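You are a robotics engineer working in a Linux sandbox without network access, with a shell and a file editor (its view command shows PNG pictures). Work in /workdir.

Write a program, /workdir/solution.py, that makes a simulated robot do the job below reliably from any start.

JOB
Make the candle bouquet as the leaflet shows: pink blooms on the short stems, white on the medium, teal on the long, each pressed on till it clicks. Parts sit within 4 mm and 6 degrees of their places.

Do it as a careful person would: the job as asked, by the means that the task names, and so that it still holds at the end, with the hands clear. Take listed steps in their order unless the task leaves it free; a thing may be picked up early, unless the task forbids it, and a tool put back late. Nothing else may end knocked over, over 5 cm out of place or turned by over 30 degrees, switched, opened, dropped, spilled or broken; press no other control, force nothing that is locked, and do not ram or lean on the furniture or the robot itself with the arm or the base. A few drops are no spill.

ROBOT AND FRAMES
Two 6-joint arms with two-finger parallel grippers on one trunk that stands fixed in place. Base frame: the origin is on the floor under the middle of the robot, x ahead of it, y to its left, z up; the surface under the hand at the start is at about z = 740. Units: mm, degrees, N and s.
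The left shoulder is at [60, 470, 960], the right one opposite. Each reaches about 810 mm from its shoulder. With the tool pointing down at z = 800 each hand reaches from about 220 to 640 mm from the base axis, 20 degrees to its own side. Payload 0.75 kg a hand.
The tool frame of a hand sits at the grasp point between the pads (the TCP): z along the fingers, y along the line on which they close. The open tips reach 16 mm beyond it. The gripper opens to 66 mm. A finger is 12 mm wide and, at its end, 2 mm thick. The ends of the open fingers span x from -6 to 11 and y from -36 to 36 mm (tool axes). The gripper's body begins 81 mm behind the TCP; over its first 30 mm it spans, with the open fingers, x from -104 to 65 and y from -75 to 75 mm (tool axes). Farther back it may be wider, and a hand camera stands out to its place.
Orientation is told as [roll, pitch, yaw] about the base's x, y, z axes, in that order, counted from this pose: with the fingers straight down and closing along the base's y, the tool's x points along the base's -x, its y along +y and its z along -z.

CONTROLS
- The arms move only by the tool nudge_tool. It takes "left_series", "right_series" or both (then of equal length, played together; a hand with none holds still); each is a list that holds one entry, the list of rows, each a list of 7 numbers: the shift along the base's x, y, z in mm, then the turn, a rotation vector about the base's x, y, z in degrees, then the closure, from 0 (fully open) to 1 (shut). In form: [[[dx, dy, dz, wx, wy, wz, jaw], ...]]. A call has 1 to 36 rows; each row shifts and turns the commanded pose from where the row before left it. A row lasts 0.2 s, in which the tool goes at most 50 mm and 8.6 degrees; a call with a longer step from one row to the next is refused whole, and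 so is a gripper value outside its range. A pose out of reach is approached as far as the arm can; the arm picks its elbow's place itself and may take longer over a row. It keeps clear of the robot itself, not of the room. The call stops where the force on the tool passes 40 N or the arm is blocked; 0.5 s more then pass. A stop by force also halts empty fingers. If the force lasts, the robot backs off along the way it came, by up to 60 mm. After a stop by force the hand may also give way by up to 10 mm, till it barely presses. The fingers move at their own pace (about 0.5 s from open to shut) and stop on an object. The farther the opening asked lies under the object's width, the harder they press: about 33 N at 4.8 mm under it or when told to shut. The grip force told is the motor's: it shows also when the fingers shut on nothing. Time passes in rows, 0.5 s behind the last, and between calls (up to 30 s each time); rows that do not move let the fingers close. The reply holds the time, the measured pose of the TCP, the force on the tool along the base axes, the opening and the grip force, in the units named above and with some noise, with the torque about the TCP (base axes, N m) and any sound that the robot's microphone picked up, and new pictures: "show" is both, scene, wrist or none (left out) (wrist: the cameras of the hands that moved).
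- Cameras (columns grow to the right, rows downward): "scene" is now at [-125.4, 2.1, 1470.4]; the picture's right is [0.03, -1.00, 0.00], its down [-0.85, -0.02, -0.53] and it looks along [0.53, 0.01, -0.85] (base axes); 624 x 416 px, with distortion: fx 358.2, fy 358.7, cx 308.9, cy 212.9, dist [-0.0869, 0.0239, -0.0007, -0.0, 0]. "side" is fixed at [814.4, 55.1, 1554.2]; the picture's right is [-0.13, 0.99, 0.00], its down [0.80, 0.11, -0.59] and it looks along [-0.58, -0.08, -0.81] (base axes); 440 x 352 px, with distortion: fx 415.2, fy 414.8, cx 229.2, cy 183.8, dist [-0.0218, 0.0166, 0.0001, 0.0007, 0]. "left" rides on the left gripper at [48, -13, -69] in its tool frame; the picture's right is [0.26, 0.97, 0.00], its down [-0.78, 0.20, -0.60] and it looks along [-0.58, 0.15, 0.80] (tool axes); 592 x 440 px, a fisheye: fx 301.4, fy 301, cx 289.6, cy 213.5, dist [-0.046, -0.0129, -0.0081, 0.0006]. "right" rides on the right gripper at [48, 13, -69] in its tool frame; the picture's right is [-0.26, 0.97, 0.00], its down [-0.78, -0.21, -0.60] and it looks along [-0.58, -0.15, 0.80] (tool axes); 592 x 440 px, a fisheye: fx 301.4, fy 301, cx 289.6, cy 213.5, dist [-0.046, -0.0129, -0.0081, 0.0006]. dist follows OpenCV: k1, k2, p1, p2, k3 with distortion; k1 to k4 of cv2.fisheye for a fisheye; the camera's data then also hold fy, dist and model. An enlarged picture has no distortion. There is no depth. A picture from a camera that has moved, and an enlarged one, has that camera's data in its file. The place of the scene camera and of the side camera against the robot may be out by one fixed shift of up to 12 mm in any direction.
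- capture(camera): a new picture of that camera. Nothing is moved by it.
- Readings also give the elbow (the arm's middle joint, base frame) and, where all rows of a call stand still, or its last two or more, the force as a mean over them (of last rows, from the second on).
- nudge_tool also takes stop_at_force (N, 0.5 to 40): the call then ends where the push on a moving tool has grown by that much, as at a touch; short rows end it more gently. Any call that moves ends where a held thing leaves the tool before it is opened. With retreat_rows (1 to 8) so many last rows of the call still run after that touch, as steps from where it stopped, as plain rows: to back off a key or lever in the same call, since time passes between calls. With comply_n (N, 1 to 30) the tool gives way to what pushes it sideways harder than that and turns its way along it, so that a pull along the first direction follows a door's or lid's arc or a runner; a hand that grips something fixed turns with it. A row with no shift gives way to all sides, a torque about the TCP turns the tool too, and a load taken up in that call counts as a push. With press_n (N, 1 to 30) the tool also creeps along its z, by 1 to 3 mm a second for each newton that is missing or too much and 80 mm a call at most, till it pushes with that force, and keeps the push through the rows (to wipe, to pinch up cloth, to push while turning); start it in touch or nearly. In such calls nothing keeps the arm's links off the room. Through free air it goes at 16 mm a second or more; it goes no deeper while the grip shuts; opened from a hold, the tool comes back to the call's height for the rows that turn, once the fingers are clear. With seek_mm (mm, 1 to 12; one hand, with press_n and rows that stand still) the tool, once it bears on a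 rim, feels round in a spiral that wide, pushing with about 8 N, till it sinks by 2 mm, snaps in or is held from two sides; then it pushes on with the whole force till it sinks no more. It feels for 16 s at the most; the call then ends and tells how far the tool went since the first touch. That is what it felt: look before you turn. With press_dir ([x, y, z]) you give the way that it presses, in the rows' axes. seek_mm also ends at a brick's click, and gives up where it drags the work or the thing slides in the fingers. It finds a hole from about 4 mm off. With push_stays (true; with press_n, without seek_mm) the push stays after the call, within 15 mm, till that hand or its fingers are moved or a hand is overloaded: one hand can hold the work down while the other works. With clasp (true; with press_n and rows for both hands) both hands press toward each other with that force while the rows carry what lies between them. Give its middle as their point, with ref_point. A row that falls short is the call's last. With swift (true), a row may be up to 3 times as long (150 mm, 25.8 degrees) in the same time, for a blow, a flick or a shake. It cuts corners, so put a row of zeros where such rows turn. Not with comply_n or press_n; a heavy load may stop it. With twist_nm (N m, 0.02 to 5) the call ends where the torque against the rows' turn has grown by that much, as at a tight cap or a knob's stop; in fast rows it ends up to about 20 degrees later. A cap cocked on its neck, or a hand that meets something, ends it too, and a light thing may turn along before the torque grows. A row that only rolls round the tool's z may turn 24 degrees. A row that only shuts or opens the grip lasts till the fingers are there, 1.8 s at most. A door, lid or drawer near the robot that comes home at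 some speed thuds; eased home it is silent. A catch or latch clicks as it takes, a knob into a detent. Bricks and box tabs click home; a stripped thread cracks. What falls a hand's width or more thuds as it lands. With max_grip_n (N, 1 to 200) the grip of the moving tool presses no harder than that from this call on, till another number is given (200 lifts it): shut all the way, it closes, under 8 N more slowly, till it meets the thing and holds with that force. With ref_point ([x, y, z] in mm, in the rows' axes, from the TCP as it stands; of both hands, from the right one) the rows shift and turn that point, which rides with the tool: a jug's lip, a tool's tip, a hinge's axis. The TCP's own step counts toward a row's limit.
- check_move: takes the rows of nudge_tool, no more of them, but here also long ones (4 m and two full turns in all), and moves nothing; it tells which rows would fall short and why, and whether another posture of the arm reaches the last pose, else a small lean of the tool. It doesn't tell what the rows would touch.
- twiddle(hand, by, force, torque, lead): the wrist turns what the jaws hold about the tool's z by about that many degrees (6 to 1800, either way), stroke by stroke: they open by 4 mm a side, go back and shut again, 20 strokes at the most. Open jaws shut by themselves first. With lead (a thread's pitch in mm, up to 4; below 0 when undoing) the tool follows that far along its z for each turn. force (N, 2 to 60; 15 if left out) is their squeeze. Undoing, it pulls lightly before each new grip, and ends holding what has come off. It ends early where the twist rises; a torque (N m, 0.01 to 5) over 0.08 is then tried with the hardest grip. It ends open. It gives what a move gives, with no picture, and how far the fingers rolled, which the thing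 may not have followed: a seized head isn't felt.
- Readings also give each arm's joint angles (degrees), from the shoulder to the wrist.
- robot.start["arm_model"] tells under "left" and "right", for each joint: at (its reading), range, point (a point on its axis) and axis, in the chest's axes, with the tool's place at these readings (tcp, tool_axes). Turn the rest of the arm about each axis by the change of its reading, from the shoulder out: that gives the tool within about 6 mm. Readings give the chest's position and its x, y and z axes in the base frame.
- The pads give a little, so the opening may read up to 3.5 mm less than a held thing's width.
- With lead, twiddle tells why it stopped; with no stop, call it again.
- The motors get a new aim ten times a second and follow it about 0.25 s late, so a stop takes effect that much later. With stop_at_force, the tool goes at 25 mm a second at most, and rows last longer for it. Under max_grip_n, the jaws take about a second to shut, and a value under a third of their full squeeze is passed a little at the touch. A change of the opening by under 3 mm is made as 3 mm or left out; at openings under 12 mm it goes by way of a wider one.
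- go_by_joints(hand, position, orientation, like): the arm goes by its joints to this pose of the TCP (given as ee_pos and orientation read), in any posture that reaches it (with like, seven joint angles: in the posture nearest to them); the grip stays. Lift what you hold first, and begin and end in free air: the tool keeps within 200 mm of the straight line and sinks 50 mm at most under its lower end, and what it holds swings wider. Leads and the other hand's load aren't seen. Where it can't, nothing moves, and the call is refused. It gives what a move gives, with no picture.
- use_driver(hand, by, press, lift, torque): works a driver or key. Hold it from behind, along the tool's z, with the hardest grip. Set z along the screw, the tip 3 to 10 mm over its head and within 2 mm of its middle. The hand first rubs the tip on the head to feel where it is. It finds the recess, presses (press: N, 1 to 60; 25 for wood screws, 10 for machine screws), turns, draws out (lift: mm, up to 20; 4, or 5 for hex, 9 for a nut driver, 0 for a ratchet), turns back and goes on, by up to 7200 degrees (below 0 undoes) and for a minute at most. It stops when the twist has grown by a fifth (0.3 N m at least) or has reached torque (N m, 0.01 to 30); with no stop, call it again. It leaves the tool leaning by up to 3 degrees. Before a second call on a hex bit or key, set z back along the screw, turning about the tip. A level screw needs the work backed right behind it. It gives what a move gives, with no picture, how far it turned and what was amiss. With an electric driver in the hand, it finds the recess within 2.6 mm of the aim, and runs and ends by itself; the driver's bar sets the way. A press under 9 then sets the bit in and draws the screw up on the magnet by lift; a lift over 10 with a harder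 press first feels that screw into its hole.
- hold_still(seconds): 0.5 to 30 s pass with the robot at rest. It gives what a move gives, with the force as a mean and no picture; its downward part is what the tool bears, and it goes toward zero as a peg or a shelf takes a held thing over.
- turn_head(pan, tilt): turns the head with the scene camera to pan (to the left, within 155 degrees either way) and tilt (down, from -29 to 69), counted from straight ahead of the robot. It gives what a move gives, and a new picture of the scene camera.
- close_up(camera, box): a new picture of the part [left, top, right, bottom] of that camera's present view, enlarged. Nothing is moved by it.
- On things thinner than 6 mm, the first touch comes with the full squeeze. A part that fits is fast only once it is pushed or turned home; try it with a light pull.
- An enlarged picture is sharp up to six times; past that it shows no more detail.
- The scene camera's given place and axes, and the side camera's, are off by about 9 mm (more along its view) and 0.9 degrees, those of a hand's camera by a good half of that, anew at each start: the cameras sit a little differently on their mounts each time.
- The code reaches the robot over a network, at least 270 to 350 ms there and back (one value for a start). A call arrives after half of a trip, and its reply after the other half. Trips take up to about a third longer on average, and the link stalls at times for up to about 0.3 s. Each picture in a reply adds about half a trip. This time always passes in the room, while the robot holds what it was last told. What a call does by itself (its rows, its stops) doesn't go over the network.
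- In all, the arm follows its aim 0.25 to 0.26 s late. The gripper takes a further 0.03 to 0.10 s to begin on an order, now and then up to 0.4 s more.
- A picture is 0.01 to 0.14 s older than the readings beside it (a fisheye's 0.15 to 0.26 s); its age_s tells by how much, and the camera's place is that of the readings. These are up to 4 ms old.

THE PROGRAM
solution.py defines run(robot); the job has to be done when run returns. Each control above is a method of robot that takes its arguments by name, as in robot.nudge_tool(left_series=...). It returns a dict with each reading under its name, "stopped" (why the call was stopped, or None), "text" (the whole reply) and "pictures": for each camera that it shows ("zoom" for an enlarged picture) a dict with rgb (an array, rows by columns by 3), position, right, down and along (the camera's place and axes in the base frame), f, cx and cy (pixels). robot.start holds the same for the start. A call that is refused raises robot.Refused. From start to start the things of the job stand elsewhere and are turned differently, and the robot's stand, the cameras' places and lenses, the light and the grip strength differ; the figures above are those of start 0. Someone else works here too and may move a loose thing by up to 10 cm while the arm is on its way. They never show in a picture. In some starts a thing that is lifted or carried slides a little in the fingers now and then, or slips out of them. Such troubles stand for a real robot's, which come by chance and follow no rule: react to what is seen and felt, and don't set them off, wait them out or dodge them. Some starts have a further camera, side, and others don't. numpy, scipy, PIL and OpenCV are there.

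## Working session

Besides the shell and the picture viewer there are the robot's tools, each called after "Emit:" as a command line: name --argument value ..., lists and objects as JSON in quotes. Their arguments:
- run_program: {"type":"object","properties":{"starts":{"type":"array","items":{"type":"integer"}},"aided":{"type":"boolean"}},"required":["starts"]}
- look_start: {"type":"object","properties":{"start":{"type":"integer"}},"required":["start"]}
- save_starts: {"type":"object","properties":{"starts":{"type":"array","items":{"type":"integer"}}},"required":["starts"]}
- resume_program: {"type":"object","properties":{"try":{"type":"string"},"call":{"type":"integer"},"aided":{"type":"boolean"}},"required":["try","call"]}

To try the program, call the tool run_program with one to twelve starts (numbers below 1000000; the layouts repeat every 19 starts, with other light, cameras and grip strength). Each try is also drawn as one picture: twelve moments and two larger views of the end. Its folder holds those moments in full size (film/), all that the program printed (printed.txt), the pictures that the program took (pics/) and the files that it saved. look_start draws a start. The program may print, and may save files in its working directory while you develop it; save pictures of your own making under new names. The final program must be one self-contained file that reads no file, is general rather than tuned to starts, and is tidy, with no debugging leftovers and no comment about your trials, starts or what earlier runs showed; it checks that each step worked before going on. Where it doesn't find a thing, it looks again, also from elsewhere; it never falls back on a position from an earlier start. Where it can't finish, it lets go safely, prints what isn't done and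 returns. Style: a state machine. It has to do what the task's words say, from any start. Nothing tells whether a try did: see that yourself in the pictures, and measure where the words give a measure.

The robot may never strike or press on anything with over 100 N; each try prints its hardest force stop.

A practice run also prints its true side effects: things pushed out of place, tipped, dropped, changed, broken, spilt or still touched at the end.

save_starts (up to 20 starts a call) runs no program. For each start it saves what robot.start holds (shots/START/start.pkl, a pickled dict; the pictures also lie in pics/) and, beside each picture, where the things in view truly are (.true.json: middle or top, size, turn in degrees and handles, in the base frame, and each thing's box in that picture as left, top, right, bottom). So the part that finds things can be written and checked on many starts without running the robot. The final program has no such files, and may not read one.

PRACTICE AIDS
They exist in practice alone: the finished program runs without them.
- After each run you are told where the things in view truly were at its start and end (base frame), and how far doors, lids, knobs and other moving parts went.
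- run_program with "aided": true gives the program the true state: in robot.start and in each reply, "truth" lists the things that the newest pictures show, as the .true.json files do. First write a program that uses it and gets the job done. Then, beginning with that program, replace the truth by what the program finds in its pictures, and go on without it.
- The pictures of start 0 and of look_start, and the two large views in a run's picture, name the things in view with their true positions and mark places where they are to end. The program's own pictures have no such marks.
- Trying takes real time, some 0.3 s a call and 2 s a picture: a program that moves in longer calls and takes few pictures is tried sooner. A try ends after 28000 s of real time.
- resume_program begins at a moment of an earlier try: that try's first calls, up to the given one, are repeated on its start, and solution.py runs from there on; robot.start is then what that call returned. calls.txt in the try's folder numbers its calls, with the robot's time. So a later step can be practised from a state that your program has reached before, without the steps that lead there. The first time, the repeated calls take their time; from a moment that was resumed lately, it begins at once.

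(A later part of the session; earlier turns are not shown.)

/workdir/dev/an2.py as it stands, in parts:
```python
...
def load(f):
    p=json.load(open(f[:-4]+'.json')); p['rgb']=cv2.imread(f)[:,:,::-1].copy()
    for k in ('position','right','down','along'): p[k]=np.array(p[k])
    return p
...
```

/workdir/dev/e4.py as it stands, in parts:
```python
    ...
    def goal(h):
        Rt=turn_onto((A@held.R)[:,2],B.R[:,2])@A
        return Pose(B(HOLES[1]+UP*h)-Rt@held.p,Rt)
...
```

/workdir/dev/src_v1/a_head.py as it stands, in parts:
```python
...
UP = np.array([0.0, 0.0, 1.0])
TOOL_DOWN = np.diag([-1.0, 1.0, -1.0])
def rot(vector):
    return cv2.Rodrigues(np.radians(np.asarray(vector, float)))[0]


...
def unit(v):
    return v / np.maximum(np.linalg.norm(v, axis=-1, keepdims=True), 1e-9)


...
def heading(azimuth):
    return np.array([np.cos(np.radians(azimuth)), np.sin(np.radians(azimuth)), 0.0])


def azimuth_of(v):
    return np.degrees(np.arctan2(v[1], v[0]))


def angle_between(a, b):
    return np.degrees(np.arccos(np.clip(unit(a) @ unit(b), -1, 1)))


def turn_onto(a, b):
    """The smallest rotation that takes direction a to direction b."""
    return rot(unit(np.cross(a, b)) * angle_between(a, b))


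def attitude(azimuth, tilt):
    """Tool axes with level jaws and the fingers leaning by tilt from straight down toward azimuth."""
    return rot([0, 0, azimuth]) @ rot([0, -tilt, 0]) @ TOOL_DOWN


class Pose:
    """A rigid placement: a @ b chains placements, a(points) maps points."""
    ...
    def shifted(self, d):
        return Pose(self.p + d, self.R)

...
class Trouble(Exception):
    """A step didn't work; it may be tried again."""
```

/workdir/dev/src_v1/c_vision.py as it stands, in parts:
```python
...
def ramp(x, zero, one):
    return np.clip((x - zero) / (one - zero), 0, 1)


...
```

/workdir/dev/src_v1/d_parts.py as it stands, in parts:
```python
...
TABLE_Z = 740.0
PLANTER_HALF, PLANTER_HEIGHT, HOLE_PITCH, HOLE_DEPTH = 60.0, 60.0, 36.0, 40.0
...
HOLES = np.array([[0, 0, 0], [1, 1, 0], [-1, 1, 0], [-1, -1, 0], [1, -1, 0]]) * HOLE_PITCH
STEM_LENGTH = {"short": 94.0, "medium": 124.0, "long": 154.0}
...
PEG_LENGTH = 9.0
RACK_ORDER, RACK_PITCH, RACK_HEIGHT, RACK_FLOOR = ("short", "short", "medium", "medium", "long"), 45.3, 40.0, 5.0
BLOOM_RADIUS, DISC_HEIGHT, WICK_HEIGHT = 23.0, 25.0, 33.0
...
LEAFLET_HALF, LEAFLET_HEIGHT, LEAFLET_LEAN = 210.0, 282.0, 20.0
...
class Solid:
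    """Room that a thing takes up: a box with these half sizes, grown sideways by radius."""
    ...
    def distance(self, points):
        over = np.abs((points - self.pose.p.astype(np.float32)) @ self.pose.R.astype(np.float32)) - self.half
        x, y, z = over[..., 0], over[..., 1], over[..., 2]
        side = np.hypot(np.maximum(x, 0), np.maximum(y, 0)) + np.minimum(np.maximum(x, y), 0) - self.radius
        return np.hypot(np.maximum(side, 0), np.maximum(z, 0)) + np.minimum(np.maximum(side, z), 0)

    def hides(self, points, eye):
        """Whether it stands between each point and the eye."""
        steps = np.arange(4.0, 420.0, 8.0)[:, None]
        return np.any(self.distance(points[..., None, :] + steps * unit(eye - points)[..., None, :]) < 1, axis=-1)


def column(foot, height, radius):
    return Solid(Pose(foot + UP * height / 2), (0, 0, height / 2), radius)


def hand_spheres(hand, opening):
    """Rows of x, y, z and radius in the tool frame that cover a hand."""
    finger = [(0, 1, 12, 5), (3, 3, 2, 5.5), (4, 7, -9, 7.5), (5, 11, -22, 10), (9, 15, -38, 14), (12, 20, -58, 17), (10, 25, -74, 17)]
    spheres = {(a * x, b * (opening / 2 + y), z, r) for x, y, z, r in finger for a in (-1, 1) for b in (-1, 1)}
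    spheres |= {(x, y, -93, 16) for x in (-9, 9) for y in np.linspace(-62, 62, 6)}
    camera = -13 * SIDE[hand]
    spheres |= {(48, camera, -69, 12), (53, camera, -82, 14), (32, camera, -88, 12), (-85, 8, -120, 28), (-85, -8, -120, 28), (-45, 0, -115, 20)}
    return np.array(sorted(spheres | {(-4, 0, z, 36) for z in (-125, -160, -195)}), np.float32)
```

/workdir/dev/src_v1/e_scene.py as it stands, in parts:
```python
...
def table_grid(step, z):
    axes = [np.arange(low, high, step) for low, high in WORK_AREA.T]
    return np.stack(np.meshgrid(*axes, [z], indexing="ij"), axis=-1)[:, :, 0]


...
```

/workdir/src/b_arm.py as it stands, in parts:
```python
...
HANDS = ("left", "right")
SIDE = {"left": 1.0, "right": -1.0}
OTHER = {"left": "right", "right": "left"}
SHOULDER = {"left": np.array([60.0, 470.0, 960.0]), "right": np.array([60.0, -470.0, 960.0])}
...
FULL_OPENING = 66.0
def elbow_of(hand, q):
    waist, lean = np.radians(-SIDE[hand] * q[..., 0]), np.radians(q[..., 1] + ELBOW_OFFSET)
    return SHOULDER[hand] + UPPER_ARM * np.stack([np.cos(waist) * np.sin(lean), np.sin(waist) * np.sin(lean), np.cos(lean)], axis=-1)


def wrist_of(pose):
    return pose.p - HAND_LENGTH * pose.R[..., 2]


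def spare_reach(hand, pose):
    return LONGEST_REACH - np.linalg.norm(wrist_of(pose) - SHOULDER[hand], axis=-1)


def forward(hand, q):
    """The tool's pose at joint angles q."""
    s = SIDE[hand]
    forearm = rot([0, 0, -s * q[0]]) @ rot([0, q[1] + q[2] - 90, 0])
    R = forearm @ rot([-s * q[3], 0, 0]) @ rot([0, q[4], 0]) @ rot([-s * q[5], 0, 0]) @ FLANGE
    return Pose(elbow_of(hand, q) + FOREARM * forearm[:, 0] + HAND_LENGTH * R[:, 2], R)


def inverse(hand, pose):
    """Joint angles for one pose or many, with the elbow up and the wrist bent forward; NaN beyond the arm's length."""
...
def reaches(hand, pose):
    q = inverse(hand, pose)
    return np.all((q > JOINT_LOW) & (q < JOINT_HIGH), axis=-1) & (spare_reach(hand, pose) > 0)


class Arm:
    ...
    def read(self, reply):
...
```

```bash
cd /workdir && python3 - <<'E'
import pickle, numpy as np
print({(tuple(np.round(s['chest position'])),round(s['chest axes'][0][1],3),tuple(np.round(s['head pan, tilt'],-1))) for s in (pickle.load(open(f'/workdir/shots/{i}/start.pkl','rb')) for i in range(19))})
print([ (np.round(s['left_ee_pos']).astype(int).tolist(),np.round(s['right_ee_pos']).astype(int).tolist()) for s in (pickle.load(open(f'/workdir/shots/{i}/start.pkl','rb')) for i in range(19))])
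E
python3 - <<'E'
import re
p='/workdir/src/d_parts.py'; s=open(p).read()
s=s[:s.index('def hand_spheres')]
s+='''def beam(a, b, radius):
    return Solid(Pose((a + b) / 2, turn_onto(UP, b - a)), (0, 0, np.linalg.norm(b - a) / 2 + radius / 2), radius)


def arm_solids(hand, pose):
    """Room that an arm takes up with its tool at this pose."""
    wrist, elbow = wrist_of(pose), elbow_of(hand, inverse(hand, pose))
    return [Solid(pose @ Pose([0, 0, -12]), (12, 38, 28)), Solid(pose @ Pose([18, 0, -72]), (46, 75, 33)),
            Solid(pose @ Pose([-38, 0, -125]), (72, 30, 22)), beam(pose([0, 0, -120]), wrist, 40),
            beam(wrist, elbow, 42), beam(elbow, SHOULDER[hand], 50)]


def hand_spheres(hand, opening):
    """Rows of x, y, z and radius in the tool frame that cover a hand."""
    finger = [(0, 1, 12, 5), (3, 3, 2, 5.5), (4, 7, -9, 7.5), (5, 11, -22, 10), (9, 15, -38, 14), (12, 20, -58, 17), (10, 25, -74, 17)]
    spheres = {(a * x, b * (opening / 2 + y), z, r) for x, y, z, r in finger for a in (-1, 1) for b in (-1, 1)}
    spheres |= {(x, y, -93, 16) for x in (-9, 9) for y in np.linspace(-62, 62, 6)}
    camera = -13 * SIDE[hand]
    spheres |= {(48, camera, -69, 12), (53, camera, -82, 14), (32, camera, -88, 12), (-85, 8, -120, 28), (-85, -8, -120, 28), (-45, 0, -115, 20)}
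    return np.array(sorted(spheres | {(-4, 0, z, 36) for z in (-125, -160, -195)}))


def swept_spheres(hand, spheres, poses, q):
    """Centres and radii of these spheres of the hand, and of some along the forearm, at each of many poses."""
    wrist = wrist_of(poses)[..., None, :]
    forearm = wrist + np.array([0.15, 0.3, 0.5])[:, None] * (elbow_of(hand, q)[..., None, :] - wrist)
    centres = np.concatenate([poses.p[..., None, :] + spheres[:, :3] @ np.swapaxes(poses.R, -1, -2), forearm], axis=-2)
    return centres.astype(np.float32), np.r_[spheres[:, 3], 36, 36, 36].astype(np.float32)

'''
open(p,'w').write(s)
E
cat > src/f_plan.py <<'E'

# ---------------------------------------------------------------- what is where, and how to get at it

PLATFORM = Solid(Pose([-130, 0, 633]), (300, 900, 200))
TABLE_TOP = Solid(Pose([500, 0, TABLE_Z - 100]), (1000, 1500, 100))
STEM_GRIP = {kind: length - 34.0 for kind, length in STEM_LENGTH.items()}
BLOOM_GRIP, STEM_OPENING, BLOOM_RELEASE = 21.0, 26.0, 58.0
STEM_TILTS, BLOOM_TILTS = np.arange(30.0, 71.0, 5.0), np.arange(20.0, 51.0, 5.0)
SINK_DEPTHS = (34.0, 22.0)
HOVER = 7.0
CAMERA_AXIS = {hand: unit(np.array([-48.0, 13.0 * SIDE[hand], 69.0])) for hand in HANDS}
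CAMERA_DISTANCE = 85.0
NO_WAY = 1000.0


class Table:
    """What is known of the things on the table."""

    def __init__(self):
        self.planter = self.leaflet = self.rack = None
        self.racked = dict(enumerate(RACK_ORDER))
        self.loose = {}
        self.planted, self.crowned = {}, set()

    def slot(self, index):
        return self.rack([index * RACK_PITCH, 0, 0])

    def stem_foot(self, hole):
        return self.planter(HOLES[hole] - HOLE_DEPTH * UP)

    def seat(self, hole):
        """Where the bloom's socket ends up on the stem in this hole."""
        return self.stem_foot(hole) + (STEM_LENGTH[self.planted[hole]] - PEG_LENGTH) * UP

    def free_holes(self):
        return [hole for hole in range(len(HOLES)) if hole not in self.planted]

    def has(self, part, hole):
        return hole in (self.planted if part in STEM_LENGTH else self.crowned)

    def highest(self):
        """The height of the bouquet so far."""
        return max([self.planter.p[2]] + [self.seat(hole)[2] + (WICK_HEIGHT if hole in self.crowned else PEG_LENGTH) for hole in self.planted])

    def sources(self, part):
        """Name and foot of each part of this kind that waits to be used."""
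        if part in STEM_LENGTH:
            return {("slot", index): self.slot(index) for index, kind in self.racked.items() if kind == part}
        return {("loose", index): foot for index, (colour, foot) in self.loose.items() if colour == part}

    def bouquet(self, but=None):
        solids = [Solid(self.planter.shifted(-PLANTER_HEIGHT / 2 * UP), (PLANTER_HALF, PLANTER_HALF, PLANTER_HEIGHT / 2))]
        solids += [column(self.stem_foot(hole), STEM_LENGTH[kind], 6) for hole, kind in self.planted.items() if ("hole", hole) != but]
        return solids + [column(self.seat(hole), 29, BLOOM_RADIUS) for hole in self.crowned if ("hole", hole) != but]

    def fixtures(self):
        solids = [PLATFORM]
        if self.rack:
            solids.append(Solid(self.rack @ Pose([2 * RACK_PITCH, 0, RACK_HEIGHT / 2 - RACK_FLOOR]), (2 * RACK_PITCH + 28, 18, RACK_HEIGHT / 2)))
        if self.leaflet:
            face = self.leaflet @ Pose(R=rot([0, LEAFLET_LEAN, 0])) @ Pose([5, 0, LEAFLET_HEIGHT / 2])
            solids.append(Solid(face, (5, LEAFLET_HALF, LEAFLET_HEIGHT / 2)))
        return solids

    def solids(self, but=None):
        solids = [TABLE_TOP] + self.fixtures() + (self.bouquet(but) if self.planter else [])
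        solids += [column(self.slot(index), STEM_LENGTH[kind], 6) for index, kind in self.racked.items() if self.rack and ("slot", index) != but]
        return solids + [column(foot, 29, BLOOM_RADIUS) for index, (_, foot) in self.loose.items() if ("loose", index) != but]

    def take(self, source):
        (self.racked if source[0] == "slot" else self.loose).pop(source[1], None)

    def put(self, part, hole):
        if part in STEM_LENGTH:
            self.planted[hole] = part
        else:
            self.crowned.add(hole)


def grip_height(part):
    return STEM_GRIP.get(part, BLOOM_GRIP)


class Approach:
    """Stations of a part's foot and of the hand that goes with it, as (mm back, mm up, lean, wanted clearance).

    The first and the last lie in free air.
    """

    def __init__(self, part, foot, stations, opening, but=None):
        self.height, self.foot, self.stations, self.opening, self.but = grip_height(part), foot, np.array(stations, float), opening, but

    def tool(self, stations, azimuth, tilt, foot=None):
        """The tool's pose at some stations; azimuth and tilt may be arrays too."""
        back, up, lean = stations[..., 0], stations[..., 1], np.radians(stations[..., 2])
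        back, up = back + self.height * np.sin(lean), up + self.height * np.cos(lean)
        R = attitude(azimuth, tilt + stations[..., 2])
        point = (self.foot if foot is None else foot) - back[..., None] * heading(azimuth) + up[..., None] * UP
        return Pose(np.broadcast_to(point, R.shape[:-1]), R)

    def rate(self, hand, table, tilts, eye=None):
        """The lowest cost and its azimuth for each tilt; eye wants to see below the fingers."""
        turns = np.arange(-90.0, 91.0, 7.5)
        azimuths = azimuth_of(self.foot - SHOULDER[hand]) + turns
        path = np.vstack([self.stations[:1]] + [np.linspace(a, b, int(np.ceil(np.hypot(*(b - a)[:2]) / 22)) + 1)[1:]
                                                for a, b in zip(self.stations, self.stations[1:])])
        poses = self.tool(path, azimuths[:, None], tilts[:, None, None])
        q = inverse(hand, poses)
        spare, wrist = spare_reach(hand, poses).min(axis=-1), np.nan_to_num(q[..., 4]).min(axis=-1)
        usable = reaches(hand, poses).all(axis=-1)
        cost = np.where(usable, 3 * ramp(spare, 35, 0) ** 2 + 3 * ramp(wrist, 27, 10) ** 2 + 0.5 * (turns / 60) ** 2, NO_WAY)
        if usable.any():
            centres, radii = swept_spheres(hand, hand_spheres(hand, self.opening), Pose(poses.p[usable], poses.R[usable]), q[usable])
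            for solid in table.solids(self.but):
                if solid.distance(self.foot) < 380:
                    gap = (solid.distance(centres) - radii).min(axis=-1)
                    cost[usable] += 4 * (ramp(gap / path[:, 3], 1, 0) ** 2).max(axis=-1) + NO_WAY * np.any(gap < 0.45 * path[:, 3] - 3, axis=-1)
            if eye is not None:
                toward = centres[:, np.abs(path[:, 1] - HOVER).argmin(), None] - (self.foot + np.linspace(5, 50, 4)[:, None, None] * UP)
                cost[usable] += 3 * (np.linalg.norm(np.cross(toward, unit(eye - self.foot)), axis=-1) < radii + 4).any(axis=-1).mean(axis=-1)
        return cost.min(axis=1), azimuths[cost.argmin(axis=1)]


def pick_approach(part, source, foot):
    if part in STEM_LENGTH:
        return Approach(part, foot, [(50, 65, 0, 30), (26, 14, 0, 14), (0, 0, 0, 12), (0, 60, 0, 12)], STEM_OPENING, source)
    return Approach(part, foot, [(20, 60, 0, 30), (0, 16, 0, 12), (0, 0, 0, 10), (0, 60, 0, 12)], FULL_OPENING, source)


def stem_lean(height):
    """A stem comes down leaning back a little, which leaves the arm more reach."""
    return 0.1 * max(height - HOVER, 0)


def place_approaches(table, part, hole):
    if part not in STEM_LENGTH:
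        stations = [(10, PEG_LENGTH + 42, 0, 28), (0, PEG_LENGTH + 14, 0, 14), (0, 0, 0, 10), (12, 30, 0, 12), (20, 55, 0, 14)]
        return [Approach(part, table.seat(hole), stations, BLOOM_RELEASE, ("hole", hole))]
    entry = max(table.highest() - table.planter.p[2] + 20, 45)
    return [Approach(part, table.planter(HOLES[hole]),
                     [(0, entry, stem_lean(entry), 28), (0, HOVER, 0, 14), (0, -depth, 0, 10), (24, 16 - depth, 0, 10), (50, 40, 0, 14)],
                     STEM_OPENING, ("hole", hole)) for depth in SINK_DEPTHS]


class Visit:
    """An approach with the attitude chosen for it."""

    def __init__(self, approach, azimuth, tilt):
        self.approach, self.azimuth, self.tilt = approach, azimuth, tilt

    def tool(self, station, foot=None):
        return self.approach.tool(self.approach.stations[station], self.azimuth, self.tilt, foot)


class Move:
    """How one hand takes a part and puts it down in a hole, on a stem, or (with no hole) on the table."""

    def __init__(self, cost, hand, part, source, hole, pick, place):
        self.cost, self.hand, self.part, self.source, self.hole, self.pick, self.place = cost, hand, part, source, hole, pick, place


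def cheapest_move(table, part, hole, sources, places, eye=None, dislike=None):
    """The hand leans by the same tilt at both ends, so the part stays upright. dislike adds cost to a hand and tilt."""
    tilts, best_tilt = (STEM_TILTS, 38) if part in STEM_LENGTH else (BLOOM_TILTS, 30)
    best = None
    for hand in HANDS:
        picks = [(source, pick_approach(part, source, foot)) for source, foot in sources.items()]
        picks = [(source, pick, *pick.rate(hand, table, tilts)) for source, pick in picks]
        picks = [entry for entry in picks if entry[2].min() < NO_WAY]
        for rank, place in enumerate(places if picks else ()):
            placing, place_azimuths = place.rate(hand, table, tilts, eye)
            placing += 0.5 * rank + ((tilts - best_tilt) / 20) ** 2 + [(dislike or {}).get((hand, tilt), 0) for tilt in tilts]
            for source, pick, picking, pick_azimuths in picks:
                i = np.argmin(picking + placing)
                if picking[i] + placing[i] < (best.cost if best else NO_WAY):
                    best = Move(picking[i] + placing[i], hand, part, source, hole,
                                Visit(pick, pick_azimuths[i], tilts[i]), Visit(place, place_azimuths[i], tilts[i]))
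    return best


def plan_move(table, part, hole, eye, dislike=None):
    return cheapest_move(table, part, hole, table.sources(part), place_approaches(table, part, hole), eye if part in STEM_LENGTH else None, dislike)


def plan_steps(table, steps, eye, dislike=None):
    """For what is left of these steps: each part with its move (None where there is no way) and the table before it."""
    plan = []
    for part, holes in steps:
        options = []
        for order in itertools.permutations([hole for hole in holes if not table.has(part, hole)]):
            state, entries = table, []
            for hole in order:
                move = plan_move(state, part, hole, eye, dislike)
                entries.append((part, move, state))
                state = copy.deepcopy(state)
                if move:
                    state.take(move.source)
                state.put(part, hole)
            options.append((plan_cost(entries) + bool(entries and not entries[0][1]), entries, state))
        _, entries, table = min(options, key=lambda option: option[0])
        plan += entries
    return plan


def plan_cost(plan):
    return sum(move.cost if move else NO_WAY for _, move, _ in plan)


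def leaflet_steps(diagonal):
    """Part and holes of each step; the short stems take this diagonal of the planter."""
    crossing = [hole for hole in (1, 2, 3, 4) if hole not in diagonal]
    return [("short", diagonal), ("pink", diagonal), ("medium", crossing), ("white", crossing), ("long", [0]), ("teal", [0])]


def plan_shift(table, source, eye, dislike=None):
    """A move of a bloom to a free place on the table from which it is easy to take on to the planter."""
    part, foot = table.loose[source[1]]
    spots = table_grid(20.0, TABLE_Z).reshape(-1, 3)
    room = np.min([solid.distance(spots + 20 * UP) for solid in table.solids(source)[1:]], axis=0)
    far = np.array([np.linalg.norm((spots - SHOULDER[hand])[:, :2], axis=1) for hand in HANDS])
    awkward = ramp(room, 110, 40) * 3 + ramp(far.max(axis=0), 520, 700) * 2 + np.linalg.norm(spots - table.planter.p, axis=1) / 300
    awkward[(room < 55) | (spots[:, 0] < 250) | (spots[:, 0] > table.planter.p[0] + 30) | (np.abs(spots[:, 1] - table.planter.p[1]) > 230)] = NO_WAY
    awkward[np.linalg.norm(spots - foot, axis=1) < 50] = NO_WAY
    stations = [(10, 60, 0, 30), (0, 14, 0, 14), (0, 0, 0, 10), (0, 18, 0, 10), (20, 60, 0, 14)]
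    places = [Approach(part, spots[i], stations, FULL_OPENING, source) for i in np.argsort(awkward)[:24:3] if awkward[i] < NO_WAY]
    return cheapest_move(table, part, None, {source: foot}, places, dislike=dislike)


def plan_watch(hand, solids, targets, other_eyes, margin=30.0):
    """A tool pose from which the hand's camera sees the targets across the other eyes' lines of sight; None if there is none."""
    turns, tilts, distances = (a.ravel() for a in np.meshgrid(np.arange(-80.0, 81.0, 8.0), [0.0, 8.0, 16.0, 24.0, 32.0], [230.0, 270.0, 320.0]))
    R = attitude(azimuth_of(targets[0] - SHOULDER[hand]) + turns, tilts)
    sight = R @ CAMERA_AXIS[hand]
    eyes = targets[0] + 20 * UP - distances[:, None] * sight
    usable = reaches(hand, Pose(eyes + CAMERA_DISTANCE * sight, R))
    if not usable.any():
        return None
    eyes, sight, poses = eyes[usable], sight[usable], Pose((eyes + CAMERA_DISTANCE * sight)[usable], R[usable])
    q = inverse(hand, poses)
    cost = 2 * ramp(spare_reach(hand, poses), 30, 0) ** 2 + ramp(q[:, 4], 25, 10) + ((tilts[usable] - 16) / 20) ** 2 + distances[usable] / 150
    centres, radii = swept_spheres(hand, hand_spheres(hand, FULL_OPENING), poses, q)
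    hidden = np.zeros((len(eyes), len(targets)), bool)
    for solid in solids:
        gap = (solid.distance(centres) - radii).min(axis=-1)
        cost += 3 * ramp(gap, 2 * margin, margin) ** 2 + NO_WAY * (gap < margin)
        hidden |= solid.hides(np.broadcast_to(targets, hidden.shape + (3,)), eyes[:, None, None], 3.0)
    cost += 8 * hidden.mean(axis=1)
    for eye in other_eyes:
        other = unit(targets[0] - eye)
        cost += 6 * (unit(sight[:, :2]) @ unit(other[:2])) ** 2
    toward = centres[:, None] - targets[:, None]
    for eye in other_eyes[:1]:
        cost += 6 * (np.linalg.norm(np.cross(toward, unit(eye - targets[0])), axis=-1) < radii + 10).any(axis=-1).mean(axis=-1)
    return Pose(poses.p[cost.argmin()], poses.R[cost.argmin()]) if cost.min() < NO_WAY else None


def lifted(hand, q, height):
    """Joint angles that raise the hand, drawn toward the shoulder as far as the arm's length needs it."""
    pose = forward(hand, q).shifted(height * UP)
    inward = unit((SHOULDER[hand] - wrist_of(pose)) * [1, 1, 0])
    for back in range(0, 200, 10):
        if spare_reach(hand, pose.shifted(back * inward)) > 10 and reaches(hand, pose.shifted(back * inward)):
            return inverse(hand, pose.shifted(back * inward))
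    return q


def plan_route(hand, start, goal, spheres, solids, margin=35.0):
    """Joint angles to swing through, so that the arm and its load keep clear of the solids on the way from start to goal."""
    best, best_lack = None, np.inf
    for lifts in sorted(itertools.product((0, 50, 110, 180), repeat=2), key=sum):
        stops = [lifted(hand, q, lift) for q, lift in zip((start, goal), lifts) if lift] + [goal]
        q = np.vstack([np.linspace(a, b, int(np.abs(b - a).max() / 1.5) + 3) for a, b in zip([start] + stops, stops)])
        poses = [forward(hand, waypoint) for waypoint in q]
        poses = Pose([pose.p for pose in poses], [pose.R for pose in poses])
        centres, radii = swept_spheres(hand, spheres, poses, q)
        gone = np.r_[0, np.cumsum(np.linalg.norm(np.diff(poses.p, axis=0), axis=1))]
        gaps = np.array([(solid.distance(centres) - radii).min(axis=-1) for solid in solids])
        wanted = np.minimum(margin, np.minimum(gaps[:, :1] + 0.15 * gone, gaps[:, -1:] + 0.15 * (gone[-1] - gone)) - 4)
        lack = (wanted - gaps).max()
        if lack < best_lack:
            best, best_lack = stops, lack
        if lack <= 0:
            break
    if best_lack > 0.55 * margin:
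        raise Trouble(f"the {hand} arm has no free way")
    return best

E
python3 - <<'E'
p='/workdir/src/a_head.py'; s=open(p).read()
s=s.replace('''    return np.array([np.cos(np.radians(azimuth)), np.sin(np.radians(azimuth)), 0.0])''','''    angle = np.radians(azimuth)
    return np.stack([np.cos(angle), np.sin(angle), 0 * angle], axis=-1)''')
s=s.replace('''    return rot([0, 0, azimuth]) @ rot([0, -tilt, 0]) @ TOOL_DOWN''','''    azimuth, tilt = np.broadcast_arrays(azimuth, np.radians(tilt))
    fingers = np.sin(tilt)[..., None] * heading(azimuth) - np.cos(tilt)[..., None] * UP
    jaws = heading(azimuth + 90.0)
    return np.stack([np.cross(jaws, fingers), jaws, fingers], axis=-1)''')
s=s.replace('''    return rot(unit(np.cross(a, b)) * angle_between(a, b))''','''    return rot(unit(np.cross(a, b)) * angle_between(a, b))''')
open(p,'w').write(s)
p='/workdir/src/d_parts.py'; s=open(p).read()
old=s[s.index('    def hides(self'):s.index('def column')]
s=s.replace(old,'''    def hides(self, points, eye, margin=1.0):
        """Whether it stands between each point and the eye."""
        steps, points = np.arange(8.0, 420.0, 6.0)[:, None], np.asarray(points)[..., None, :]
        between = steps[:, 0] < np.linalg.norm(eye - points, axis=-1)
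        return np.any((self.distance(points + steps * unit(eye - points)) < margin) & between, axis=-1)


''')
open(p,'w').write(s)
E
cat > dev/plantest.py <<'E'
exec(open('/workdir/dev/an2.py').read())
import time
def table_of(s):
    T={}
    for f in glob.glob(f'/workdir/shots/{s}/pics/*.true.json'):
        for t in json.load(open(f))['things']: T[(t['name'].split()[0],tuple(t['centre']))]=t
    g=lambda n:sorted([t for k,t in T.items() if k[0]==n],key=lambda t:t['centre'][0])
    tb=Table(); b=g('planter')[0]; tb.planter=Pose([*b['centre'][:2],800],rot([0,0,b['yaw']]))
    tb.rack=Pose([*g('short')[0]['centre'][:2],745])
    if g('bouquet'): l=g('bouquet')[0]; tb.leaflet=Pose([*l['centre'][:2],740],rot([0,0,l['yaw']+90]))@Pose([-96,0,0])
    tb.loose=dict(enumerate((c,np.array([*t['centre'][:2],740.])) for c in ('pink','white','teal') for t in g(c)))
    return tb
eye=np.array([-125,0,1470.])
def one(s):
    tb=table_of(s); t0=time.time(); plan=min((plan_steps(tb,leaflet_steps(d),eye) for d in ([1,3],[2,4])),key=plan_cost); t1=time.time(); out=f'{s} {t1-t0:.0f}s '
    for part,m,state in plan:
        if m is None:
            out+=f'| {part} NONE '
            for src in state.sources(part):
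                if src[0]=='loose':
                    k=plan_shift(tb,src,eye); out+=f'[shift {k.hand} c{k.cost:.0f} {k.place.approach.foot[:2]}]' if k else '[no shift]'
            continue
        out+=f"|{part[0]}{m.hand[0].upper()}{m.pick.tilt:.0f} {m.pick.azimuth:.0f}>{m.place.azimuth:.0f} c{m.cost:.0f}{'*' if m.place.approach.stations[2][1]==-22 else ''}"
        if part in STEM_LENGTH:
            st=copy.deepcopy(state); st.take(m.source)
            w=plan_watch(OTHER[m.hand],st.solids()+[x for k in (0,2,4) for x in arm_solids(m.hand,m.place.tool(k))],m.place.approach.foot+np.outer([8,20,35,50],UP),[eye])
            out+=f" w{azimuth_of(np.cross(w.R[:,1],UP)):.0f}/{angle_between(w.R[:,2],-UP):.0f}" if w else ' NOWATCH'
    return out
if __name__=='__main__':
    from multiprocessing import Pool
    for o in Pool(os.cpu_count()).map(one,range(19)): print(o)
E
OMP_NUM_THREADS=1 python3 dev/plantest.py
```

```text
{((np.float64(0.0), np.float64(0.0), np.float64(960.0)), 0.0, (np.float64(10.0), np.float64(50.0))), ((np.float64(-0.0), np.float64(-0.0), np.float64(960.0)), 0.0, (np.float64(-20.0), np.float64(60.0))), ((np.float64(-0.0), np.float64(0.0), np.float64(960.0)), 0.0, (np.float64(0.0), np.float64(50.0))), ((np.float64(-0.0), np.float64(-0.0), np.float64(960.0)), 0.0, (np.float64(-30.0), np.float64(70.0))), ((np.float64(0.0), np.float64(-0.0), np.float64(960.0)), 0.0, (np.float64(-10.0), np.float64(40.0))), ((np.float64(0.0), np.float64(-0.0), np.float64(960.0)), 0.0, (np.float64(10.0), np.float64(60.0))), ((np.float64(-0.0), np.float64(-0.0), np.float64(960.0)), 0.0, (np.float64(-10.0), np.float64(60.0))), ((np.float64(0.0), np.float64(-0.0), np.float64(960.0)), 0.0, (np.float64(-20.0), np.float64(50.0))), ((np.float64(0.0), np.float64(0.0), np.float64(960.0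)), 0.0, (np.float64(10.0), np.float64(40.0))), ((np.float64(-0.0), np.float64(0.0), np.float64(960.0)), 0.0, (np.float64(0.0), np.float64(60.0))), ((np.float64(-0.0), np.float64(-0.0), np.float64(960.0)), 0.0, (np.float64(0.0), np.float64(40.0)))}
[([346, 233, 1006], [335, -110, 974]), ([274, 90, 1054], [315, -160, 1030]), ([261, 125, 1089], [267, -110, 1077]), ([263, 119, 1070], [361, -209, 1027]), ([367, 662, 998], [401, -258, 1027]), ([352, 10, 972], [383, -324, 1002]), ([341, 87, 973], [326, -135, 998]), ([375, 181, 997], [324, -139, 1027]), ([317, 273, 1096], [350, -37, 1018]), ([394, 135, 974], [319, -151, 1027]), ([360, 210, 1027], [286, -32, 1039]), ([386, 357, 1088], [343, -76, 974]), ([394, 302, 1064], [340, -93, 1040]), ([345, 74, 1030], [364, -336, 1030]), ([324, 142, 1061], [312, -166, 1089]), ([347, 690, 972], [348, -232, 1035]), ([345, 71, 1010], [396, -324, 1053]), ([406, 236, 1008], [277, -79, 1051]), ([262, 122, 1075], [342, -84, 1014])]
0 5s |sL40 -76>-82 c2 w102/24|sL30 -4>10 c1 w99/24|pL35 -75>-35 c1|pR35 7>54 c1|mL40 -67>-76 c0 w113/24|mL35 -64>-25 c1* w104/24|wR40 -10>57 c1|wR35 106>48 c1|lL35 -54>-55 c2* w100/24|tL35 -33>-47 c1
1 6s |sR35 52>66 c2 w-97/16|sR30 63>138 c1 w-106/16|pR35 -3>51 c1|pR30 97>40 c1|mR40 45>97 c0 w-108/24|mL35 -13>-71 c0 w94/16|wR35 -10>45 c1|wR35 -26>54 c1|lL35 -55>-24 c2* w105/24|tR40 75>19 c1
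2 4s |sL40 -76>-74 c2 w95/24|sL40 -72>-65 c2 w94/24|pR35 -11>46 c1| pink NONE [no shift]|mL35 -68>-62 c0 w124/32|mL45 -65>-76 c4* w90/24|wL30 -81>-55 c1| white NONE [no shift]|lL40 -10>-47 c2* w95/24|tR40 76>62 c1
3 6s |sR40 53>84 c2 w-101/16|sL30 -9>9 c1 w98/16|pR40 -5>50 c1|pR35 87>46 c1|mL35 -72>-27 c1* w103/24|mL35 -69>-70 c0 w112/32|wR40 14>56 c1|wR35 91>47 c1|lL40 -66>-63 c2* w100/24|tL35 -92>-48 c1
4 4s |sL40 -76>-88 c2 w96/24|sL30 -72>13 c2 w111/16|pR35 3>55 c1|pR35 -19>33 c1|mL35 -62>-59 c1* w106/16|mL35 -22>-76 c0 w84/16|wR35 -6>50 c1| white NONE [no shift]|lL35 -34>-38 c2* w103/24|tR40 9>70 c1
5 7s |sR30 63>-12 c2 w-111/16|sR40 45>147 c1 w-110/16|pR40 79>27 c1|pR35 74>63 c1|mR35 63>79 c0 w-109/16|mL35 -17>-70 c0 w111/32|wR35 70>55 c1|wR30 -17>49 c1|lL40 -73>-96 c2* w108/32|tR35 118>52 c2
6 7s |sR30 63>-8 c2 w-121/24|sR40 45>143 c1 w-114/24|pR40 83>23 c1|pR35 73>29 c1|mR35 63>84 c0 w-76/16|mL35 -17>-85 c0 w74/16|wR40 -14>81 c1|wR35 118>24 c2|lL35 -21>-46 c2* w92/24|tL25 -68>-61 c2
7 5s |sL30 -3>19 c1 w101/24|sL30 1>9 c2 w125/24|pL45 -85>-71 c1|pR35 11>53 c1|mL35 -64>-69 c0 w82/16|mL35 -61>-61 c1* w105/24|wR40 4>58 c1|wR40 2>49 c1|lL35 -51>-39 c2* w109/24|tR45 -4>68 c1
8 5s |sL40 -70>-79 c2 w102/24|sL35 2>21 c2 w109/16|pL35 -51>-64 c1|pL35 19>-62 c1|mL40 -62>-83 c0 w82/16|mL35 -59>-58 c1* w104/16|wR40 65>33 c1|wL40 -10>-30 c1|lL35 -56>-44 c2* w101/24|tL25 -33>-52 c1
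9 5s |sL40 -76>-89 c2 w95/24|sL30 -4>11 c2 w100/16|pR35 -4>52 c1|pR35 -2>33 c1|mL35 -68>-77 c0 w114/32|mL35 -65>-69 c1* w97/16|wR35 60>58 c1|wR35 -0>49 c1|lL35 -18>-54 c2* w102/24|tR40 -6>84 c1
10 5s |sL40 -76>-84 c2 w106/24|sL30 -3>17 c1 w103/24|pR35 104>58 c1|pL35 -138>-65 c2|mL40 -66>-78 c0 w116/24|mL35 -70>-71 c1* w108/16|wL35 -94>-49 c1|wR40 11>60 c1|lL35 -59>-56 c2* w104/24|tR40 11>79 c1
11 6s |sL40 -70>-139 c1 w111/24|sL30 2>24 c2 w101/32|pL35 -59>-66 c1|pR35 78>63 c2|mL40 -62>-72 c0 w82/16|mL35 -59>-65 c1* w106/24|wL30 -63>-43 c1|wL30 -33>-65 c1|lL30 -48>-42 c2* w110/24|tR50 52>62 c2
12 5s |sL40 -70>-77 c2 w103/24|sL40 -65>-87 c2 w96/24|pR40 73>55 c1|pL30 -44>-57 c1|mL40 -62>-83 c0 w124/24|mL35 -59>-66 c1* w107/16|wL35 -37>-51 c1|wL35 -6>-75 c1|lL35 -56>-45 c2* w104/24|tR35 68>93 c1
13 5s |sR30 63>-17 c1 w-83/24|sR40 44>75 c2 w-103/24|pR40 3>15 c1|pR35 -15>36 c1|mR50 34>67 c1 w-96/24|mL45 -70>-64 c0 w99/16|wR35 -12>43 c1|wR35 -27>22 c1| long NONE |tR40 44>55 c1
14 6s |sR40 53>142 c1 w-109/24|sR45 80>145 c1 w-110/16|pR35 53>22 c1|pR35 80>32 c1|mL35 -72>-86 c0 w100/32|mL35 -69>-90 c1* w85/16|wR30 6>60 c1|wR35 81>76 c1|lL40 -66>-88 c2* w81/32|tR40 66>79 c1
15 4s |sR35 59>-11 c2 w-99/24|sR55 33>76 c2 w-84/24|pR40 54>38 c1|pR35 26>49 c1|mR60 30>58 c2 w-81/24|mL40 -14>-54 c0 w100/16|wR40 1>44 c1|wR35 6>35 c1| long NONE |tR40 -15>70 c1
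16 7s |sR40 35>136 c1 w-121/24|sR40 31>145 c1 w-112/16|pR40 -23>31 c1|pR35 -15>25 c1|mR35 50>82 c0 w-91/16|mL35 -69>-84 c1 w112/32|wR40 4>22 c1|wR30 -14>49 c1|lL30 -44>-61 c3* w82/24|tR35 111>81 c1
17 5s |sL40 -71>-80 c2 w92/24|sL30 1>12 c2 w108/16|pR35 -10>30 c1|pL35 -71>-56 c2|mL35 -64>-67 c1* w103/16|mL35 -61>-77 c0 w81/16|wR35 60>57 c1|wR35 83>47 c1|lL40 -58>-38 c2* w100/24|tR45 10>30 c1
18 6s |sL30 -14>9 c1 w99/24|sL30 -9>7 c2 w119/24|pR35 98>55 c1|pR45 44>58 c1|mL35 -72>-27 c1* w105/24|mL35 -69>-68 c0 w113/32|wR40 94>57 c1|wR35 81>49 c1|lL35 -58>-63 c2* w93/24|tL35 -67>-48 c1
```

```bash
cd /workdir && cat > /tmp/t.py <<'E'
exec(open('/workdir/dev/plantest.py').read().split('def one')[0])
for s in (2,4):
    tb=table_of(s)
    for i,(c,f) in tb.loose.items():
        if f[0]>550:
            for h in HANDS: print(s,c,f,h,pick_approach(c,('loose',i),f).rate(h,tb,BLOOM_TILTS))
            k=plan_shift(tb,('loose',i),eye); print(k and (k.hand,k.cost))
for s in (13,15):
  for d in ([1,3],[2,4]):
    tb=table_of(s); plan=plan_steps(tb,leaflet_steps(d),eye); st=plan[8][2]
    for h in HANDS:
        print(s,d,h,'pick',pick_approach('long',('slot',4),st.slot(4)).rate(h,st,STEM_TILTS)[0]); print('    place',place_approaches(st,'long',0)[1].rate(h,st,STEM_TILTS)[0])
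E
python3 /tmp/t.py
```

```text
2 pink [558.  10. 740.] left (array([1000., 1000., 1000., 1000., 1000., 1000., 1000.]), array([-132.73, -132.73, -132.73, -132.73, -132.73, -132.73, -132.73]))
2 pink [558.  10. 740.] right (array([1000., 1000., 1000., 1000., 1000., 1000., 1000.]), array([-46.05, -46.05, -46.05, -46.05, -46.05, -46.05, -46.05]))
None
2 white [576. -63. 740.] left (array([1000., 1000., 1000., 1000., 1000., 1000., 1000.]), array([-135.93, -135.93, -135.93, -135.93, -135.93, -135.93, -135.93]))
2 white [576. -63. 740.] right (array([1000., 1000., 1000., 1000., 1000., 1000., 1000.]), array([-51.74, -51.74, -51.74, -51.74, -51.74, -51.74, -51.74]))
None
4 white [574.  25. 740.] left (array([1000., 1000., 1000., 1000., 1000., 1000., 1000.]), array([-130.88, -130.88, -130.88, -130.88, -130.88, -130.88, -130.88]))
4 white [574.  25. 740.] right (array([1000., 1000., 1000., 1000., 1000., 1000., 1000.]), array([-46.08, -46.08, -46.08, -46.08, -46.08, -46.08, -46.08]))
None
13 [1, 3] left pick [0.   0.01 0.07 0.1  0.12 0.12 0.07 0.07 0.03]
    place [1000. 1000. 1000. 1000. 1000. 1000. 1000. 1000. 1000.]
13 [1, 3] right pick [1000.   1000.   1000.   1000.   1000.   1000.      4.71 1000.   1000.  ]
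    place [   2.06    1.94    1.88    2.66 1000.   1000.   1000.   1000.   1000.  ]
13 [2, 4] left pick [0.   0.01 0.07 0.1  0.12 0.12 0.07 0.07 0.03]
    place [1000. 1000. 1000. 1000. 1000. 1000. 1000. 1000. 1000.]
13 [2, 4] right pick [1000.   1000.   1000.   1000.   1000.   1000.      5.05 1000.   1000.  ]
    place [   1.61    1.56    1.51    2.29 1000.   1000.   1000.   1000.   1000.  ]
15 [1, 3] left pick [0.06 0.   0.03 0.07 0.09 0.12 0.08 0.07 0.07]
    place [1000. 1000. 1000. 1000. 1000. 1000. 1000. 1000. 1000.]
15 [1, 3] right pick [1000. 1000. 1000. 1000. 1000. 1000. 1000. 1000. 1000.]
    place [1000. 1000. 1000. 1000. 1000. 1000. 1000. 1000. 1000.]
15 [2, 4] left pick [1.18 0.33 0.21 0.24 0.32 0.41 0.41 0.38 0.38]
    place [1000. 1000. 1000. 1000. 1000. 1000. 1000. 1000. 1000.]
15 [2, 4] right pick [1000. 1000. 1000. 1000. 1000. 1000. 1000. 1000. 1000.]
    place [   1.97    1.93    1.87    2.5  1000.   1000.   1000.   1000.   1000.  ]
```

```bash
cd /workdir && cat > /tmp/t.py <<'E'
exec(open('/workdir/dev/plantest.py').read().split('def one')[0])
def why(ap,h,tb,tilt,turns):
    for turn in turns:
        az=azimuth_of(ap.foot-SHOULDER[h])+turn
        poses=ap.tool(ap.stations,np.array(az),np.array(tilt)); q=inverse(h,poses)
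        c,r=swept_spheres(h,hand_spheres(h,ap.opening),poses,q)
        G=[(np.round(so.pose.p).astype(int).tolist(),(so.distance(c)-r).min(axis=-1).round().tolist(),hand_spheres(h,ap.opening)[min((so.distance(c)-r).min(axis=0).argmin(),len(r)-4)].tolist()) for so in tb.solids(ap.but) if ((so.distance(c)-r).min(axis=-1)<0.45*ap.stations[:,3]).any()]
        print(h,tilt,turn,'spare',spare_reach(h,poses).round(),'q5',q[:,4].round(),G)
tb=table_of(2)
for i,(c,f) in tb.loose.items():
    if f[0]>550:
        for h in HANDS: why(pick_approach(c,('loose',i),f),h,tb,35.,(-15,0,15))
tb=table_of(15); st=plan_steps(tb,leaflet_steps([1,3]),eye)[8][2]
for t in (45.,50.,55.): why(place_approaches(st,'long',0)[1],'left',st,t,(-20,0,20))
E
python3 /tmp/t.py
```

```text
left 35.0 -15 spare [39. 21. 20. 20.] q5 [35. 35. 34. 40.] [([443, -61, 770], [16.0, -2.0, -11.0, 21.0], [-9.0, -48.0, -38.0, 14.0])]
left 35.0 0 spare [45. 25. 24. 25.] q5 [31. 31. 30. 36.] [([443, -61, 770], [15.0, -11.0, -14.0, 24.0], [9.0, -48.0, -38.0, 14.0])]
left 35.0 15 spare [39. 21. 20. 20.] q5 [35. 35. 34. 40.] [([443, -61, 770], [18.0, -9.0, -15.0, 29.0], [12.0, -53.0, -58.0, 17.0])]
right 35.0 -15 spare [26.  7.  6.  7.] q5 [38. 39. 38. 44.] [([443, -61, 770], [38.0, -6.0, -22.0, 38.0], [48.0, 13.0, -69.0, 12.0]), ([576, -63, 754], [40.0, 10.0, -1.0, 43.0], [5.0, -44.0, -22.0, 10.0])]
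right 35.0 0 spare [31. 12. 11. 11.] q5 [34. 35. 34. 40.] [([443, -61, 770], [28.0, -6.0, -22.0, 38.0], [48.0, 13.0, -69.0, 12.0]), ([576, -63, 754], [40.0, 13.0, -0.0, 48.0], [5.0, -44.0, -22.0, 10.0])]
right 35.0 15 spare [26.  7.  6.  7.] q5 [38. 39. 38. 44.] [([443, -61, 770], [20.0, -6.0, -16.0, 33.0], [53.0, 13.0, -82.0, 14.0]), ([576, -63, 754], [42.0, 17.0, 4.0, 53.0], [9.0, -48.0, -38.0, 14.0])]
left 35.0 -15 spare [-24. -43. -44. -43.] q5 [nan nan nan nan] []
left 35.0 0 spare [-19. -39. -39. -39.] q5 [nan nan nan nan] []
left 35.0 15 spare [-24. -43. -44. -43.] q5 [nan nan nan nan] []
right 35.0 -15 spare [60. 41. 40. 41.] q5 [31. 30. 29. 35.] [([443, -61, 770], [31.0, -6.0, -16.0, 38.0], [53.0, 13.0, -82.0, 14.0])]
right 35.0 0 spare [66. 46. 45. 46.] q5 [27. 26. 25. 31.] [([443, -61, 770], [29.0, -4.0, -16.0, 37.0], [53.0, 13.0, -82.0, 14.0])]
right 35.0 15 spare [60. 41. 40. 41.] q5 [31. 30. 29. 35.] [([443, -61, 770], [28.0, 1.0, -12.0, 35.0], [12.0, 53.0, -58.0, 17.0])]
left 45.0 -20 spare [  9. -14. -10.   9.  23.] q5 [44. 55. 49. 43. 45.] [([530, -17, 890], [131.0, 27.0, 3.0, 4.0, 43.0], [48.0, -13.0, -69.0, 12.0])]
left 45.0 0 spare [23. -4.  1. 22. 38.] q5 [32. 44. 39. 34. 35.] [([530, -17, 890], [130.0, 23.0, -2.0, 1.0, 43.0], [5.0, 24.0, -22.0, 10.0])]
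left 45.0 20 spare [  9. -14. -10.   9.  23.] q5 [44. 55. 49. 43. 45.] [([530, -17, 890], [130.0, 21.0, -4.0, 1.0, 43.0], [5.0, 24.0, -22.0, 10.0])]
left 50.0 -20 spare [21. -1.  2. 22. 36.] q5 [37. 43. 39. 36. 38.] [([530, -17, 890], [124.0, 21.0, 0.0, 4.0, 43.0], [9.0, 28.0, -38.0, 14.0])]
left 50.0 0 spare [37. 10. 14. 36. 52.] q5 [22. 32. 28. 24. 26.] [([530, -17, 890], [127.0, 22.0, -3.0, 1.0, 43.0], [5.0, 24.0, -22.0, 10.0])]
left 50.0 20 spare [21. -1.  2. 22. 36.] q5 [37. 43. 39. 36. 38.] [([530, -17, 890], [131.0, 20.0, -6.0, 1.0, 43.0], [5.0, 24.0, -22.0, 10.0])]
left 55.0 -20 spare [32. 10. 13. 33. 48.] q5 [31. 35. 32. 30. 32.] [([530, -17, 890], [117.0, 15.0, -3.0, 4.0, 44.0], [9.0, 28.0, -38.0, 14.0])]
left 55.0 0 spare [49. 23. 26. 48. 66.] q5 [13. 22. 18. 15. 17.] [([530, -17, 890], [120.0, 21.0, -6.0, 1.0, 44.0], [9.0, 28.0, -38.0, 14.0])]
left 55.0 20 spare [32. 10. 13. 33. 48.] q5 [31. 35. 32. 30. 32.] [([530, -17, 890], [126.0, 19.0, -7.0, 1.0, 44.0], [5.0, 24.0, -22.0, 10.0])]
```

```bash
cd /workdir && python3 - <<'E'
p='/workdir/src/f_plan.py'; s=open(p).read()
s=s.replace("BLOOM_GRIP, STEM_OPENING, BLOOM_RELEASE = 21.0, 26.0, 58.0","BLOOM_GRIP, STEM_OPENING, STEM_RELEASE, BLOOM_RELEASE = 21.0, 26.0, 18.0, 58.0")
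s=s.replace('STEM_OPENING, ("hole", hole)) for depth','STEM_RELEASE, ("hole", hole)) for depth')
s=s.replace("SINK_DEPTHS = (34.0, 22.0)","SINK_DEPTHS = (34.0, 25.0, 16.0)")
s=s.replace('''[column(self.seat(hole), 29, BLOOM_RADIUS) for hole in self.crowned if ("hole", hole) != but]''','''[solid for hole in self.crowned if ("hole", hole) != but for solid in bloom_solids(self.seat(hole))]''')
s=s.replace('''[column(foot, 29, BLOOM_RADIUS) for index, (_, foot) in self.loose.items() if ("loose", index) != but]''','''[solid for index, (_, foot) in self.loose.items() if ("loose", index) != but for solid in bloom_solids(foot)]''')
open(p,'w').write(s)
p='/workdir/src/d_parts.py'; s=open(p).read()
s=s.replace('''def beam(''','''def bloom_solids(foot):
    return [column(foot, 22, BLOOM_RADIUS), column(foot, 29, 13)]


def beam(''')
open(p,'w').write(s)
E
cat > /tmp/t.py <<'E'
exec(open('/workdir/dev/plantest.py').read().split('def one')[0])
def why(ap,h,tb,tilt,turns):
    for turn in turns:
        az=azimuth_of(ap.foot-SHOULDER[h])+turn
        poses=ap.tool(ap.stations,np.array(az),np.array(tilt)); q=inverse(h,poses)
        c,r=swept_spheres(h,hand_spheres(h,ap.opening),poses,q)
        G=[(np.round(so.pose.p).astype(int).tolist(),(so.distance(c)-r).min(axis=-1).round().tolist(),hand_spheres(h,ap.opening)[min((so.distance(c)-r).min(axis=0).argmin(),len(r)-4)].tolist()) for so in tb.solids(ap.but) if ((so.distance(c)-r).min(axis=-1)<0.45*ap.stations[:,3]).any()]
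        print(h,tilt,turn,'spare',spare_reach(h,poses).round(),'q5',q[:,4].round(),G)
tb=table_of(4)
for i,(c,f) in tb.loose.items():
    if f[0]>550:
        for t in (40.,45.,50.): why(pick_approach(c,('loose',i),f),'right',tb,t,(0,15))
for s in (13,15):
  for d in ([1,3],[2,4]):
    tb=table_of(s); plan=plan_steps(tb,leaflet_steps(d),eye); st=plan[8][2]
    for h in HANDS:
        print(s,d,h,'pick',pick_approach('long',('slot',4),st.slot(4)).rate(h,st,STEM_TILTS)[0]); print('    place',place_approaches(st,'long',0)[2].rate(h,st,STEM_TILTS)[0])
E
python3 /tmp/t.py
```

```text
right 40.0 0 spare [24.  3.  2.  4.] q5 [30. 32. 31. 36.] []
right 40.0 15 spare [17. -2. -3. -2.] q5 [35. 37. 36. 41.] []
right 45.0 0 spare [37. 15. 14. 17.] q5 [21. 22. 21. 26.] []
right 45.0 15 spare [30.  9.  8. 11.] q5 [27. 28. 27. 32.] []
right 50.0 0 spare [48. 26. 24. 28.] q5 [12. 13. 11. 16.] [([401, 23, 770], [25.0, 15.0, 4.0, 31.0], [9.0, 62.0, -93.0, 16.0])]
right 50.0 15 spare [41. 19. 17. 22.] q5 [21. 21. 21. 24.] []
13 [1, 3] left pick [0.   0.01 0.07 0.1  0.12 0.12 0.07 0.07 0.03]
    place [1000.   1000.   1000.      3.43    3.21    4.85    5.      5.5  1000.  ]
13 [1, 3] right pick [1000.   1000.   1000.   1000.   1000.   1000.      4.71 1000.   1000.  ]
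    place [0.03 0.07 0.13 0.16 0.23 0.32 0.45 0.59 1.21]
13 [2, 4] left pick [0.   0.01 0.07 0.1  0.12 0.12 0.07 0.07 0.03]
    place [1000.   1000.   1000.      3.83    2.4     1.55    1.14    1.14    1.87]
13 [2, 4] right pick [1000.   1000.   1000.   1000.   1000.   1000.      4.71 1000.   1000.  ]
    place [0.01 0.   0.06 0.1  0.45 0.69 0.81 0.96 1.59]
15 [1, 3] left pick [0.06 0.   0.03 0.07 0.09 0.12 0.08 0.07 0.07]
    place [1000.   1000.   1000.   1000.      2.93    3.61 1000.   1000.   1000.  ]
15 [1, 3] right pick [1000. 1000. 1000. 1000. 1000. 1000. 1000. 1000. 1000.]
    place [0.02 0.04 0.06 0.11 0.21 0.32 0.43 0.57 1.02]
15 [2, 4] left pick [0.06 0.   0.03 0.07 0.09 0.12 0.08 0.07 0.07]
    place [1000.   1000.   1000.   1000.      2.21    1.3     1.08    0.76    1.3 ]
15 [2, 4] right pick [1000. 1000. 1000. 1000. 1000. 1000. 1000. 1000. 1000.]
    place [0.   0.   0.   0.04 0.41 1.33 1.82 2.37 2.67]
```

```bash
cd /workdir && cat > /tmp/t.py <<'E'
exec(open('/workdir/dev/plantest.py').read().split('def one')[0])
tb=table_of(4)
for i,(c,f) in tb.loose.items():
    if f[0]>550:
        ap=pick_approach(c,('loose',i),f); print(c,f,ap.rate('right',tb,BLOOM_TILTS))
        poses=ap.tool(ap.stations,np.array(44.),np.array(45.)); print(inverse('right',poses))
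E
python3 /tmp/t.py
```

```text
white [574.  25. 740.] (array([1000., 1000., 1000., 1000., 1000., 1000., 1000.]), array([-46.08, -46.08, -46.08, -46.08, -46.08, -46.08, -46.08]))
[[43.9  54.54 59.73  0.2  20.73 -0.26]
 [43.9  64.45 48.61  0.19 21.95 -0.24]
 [43.9  66.44 47.78  0.2  20.78 -0.25]
 [43.9  59.61 49.49  0.16 25.9  -0.21]]
```

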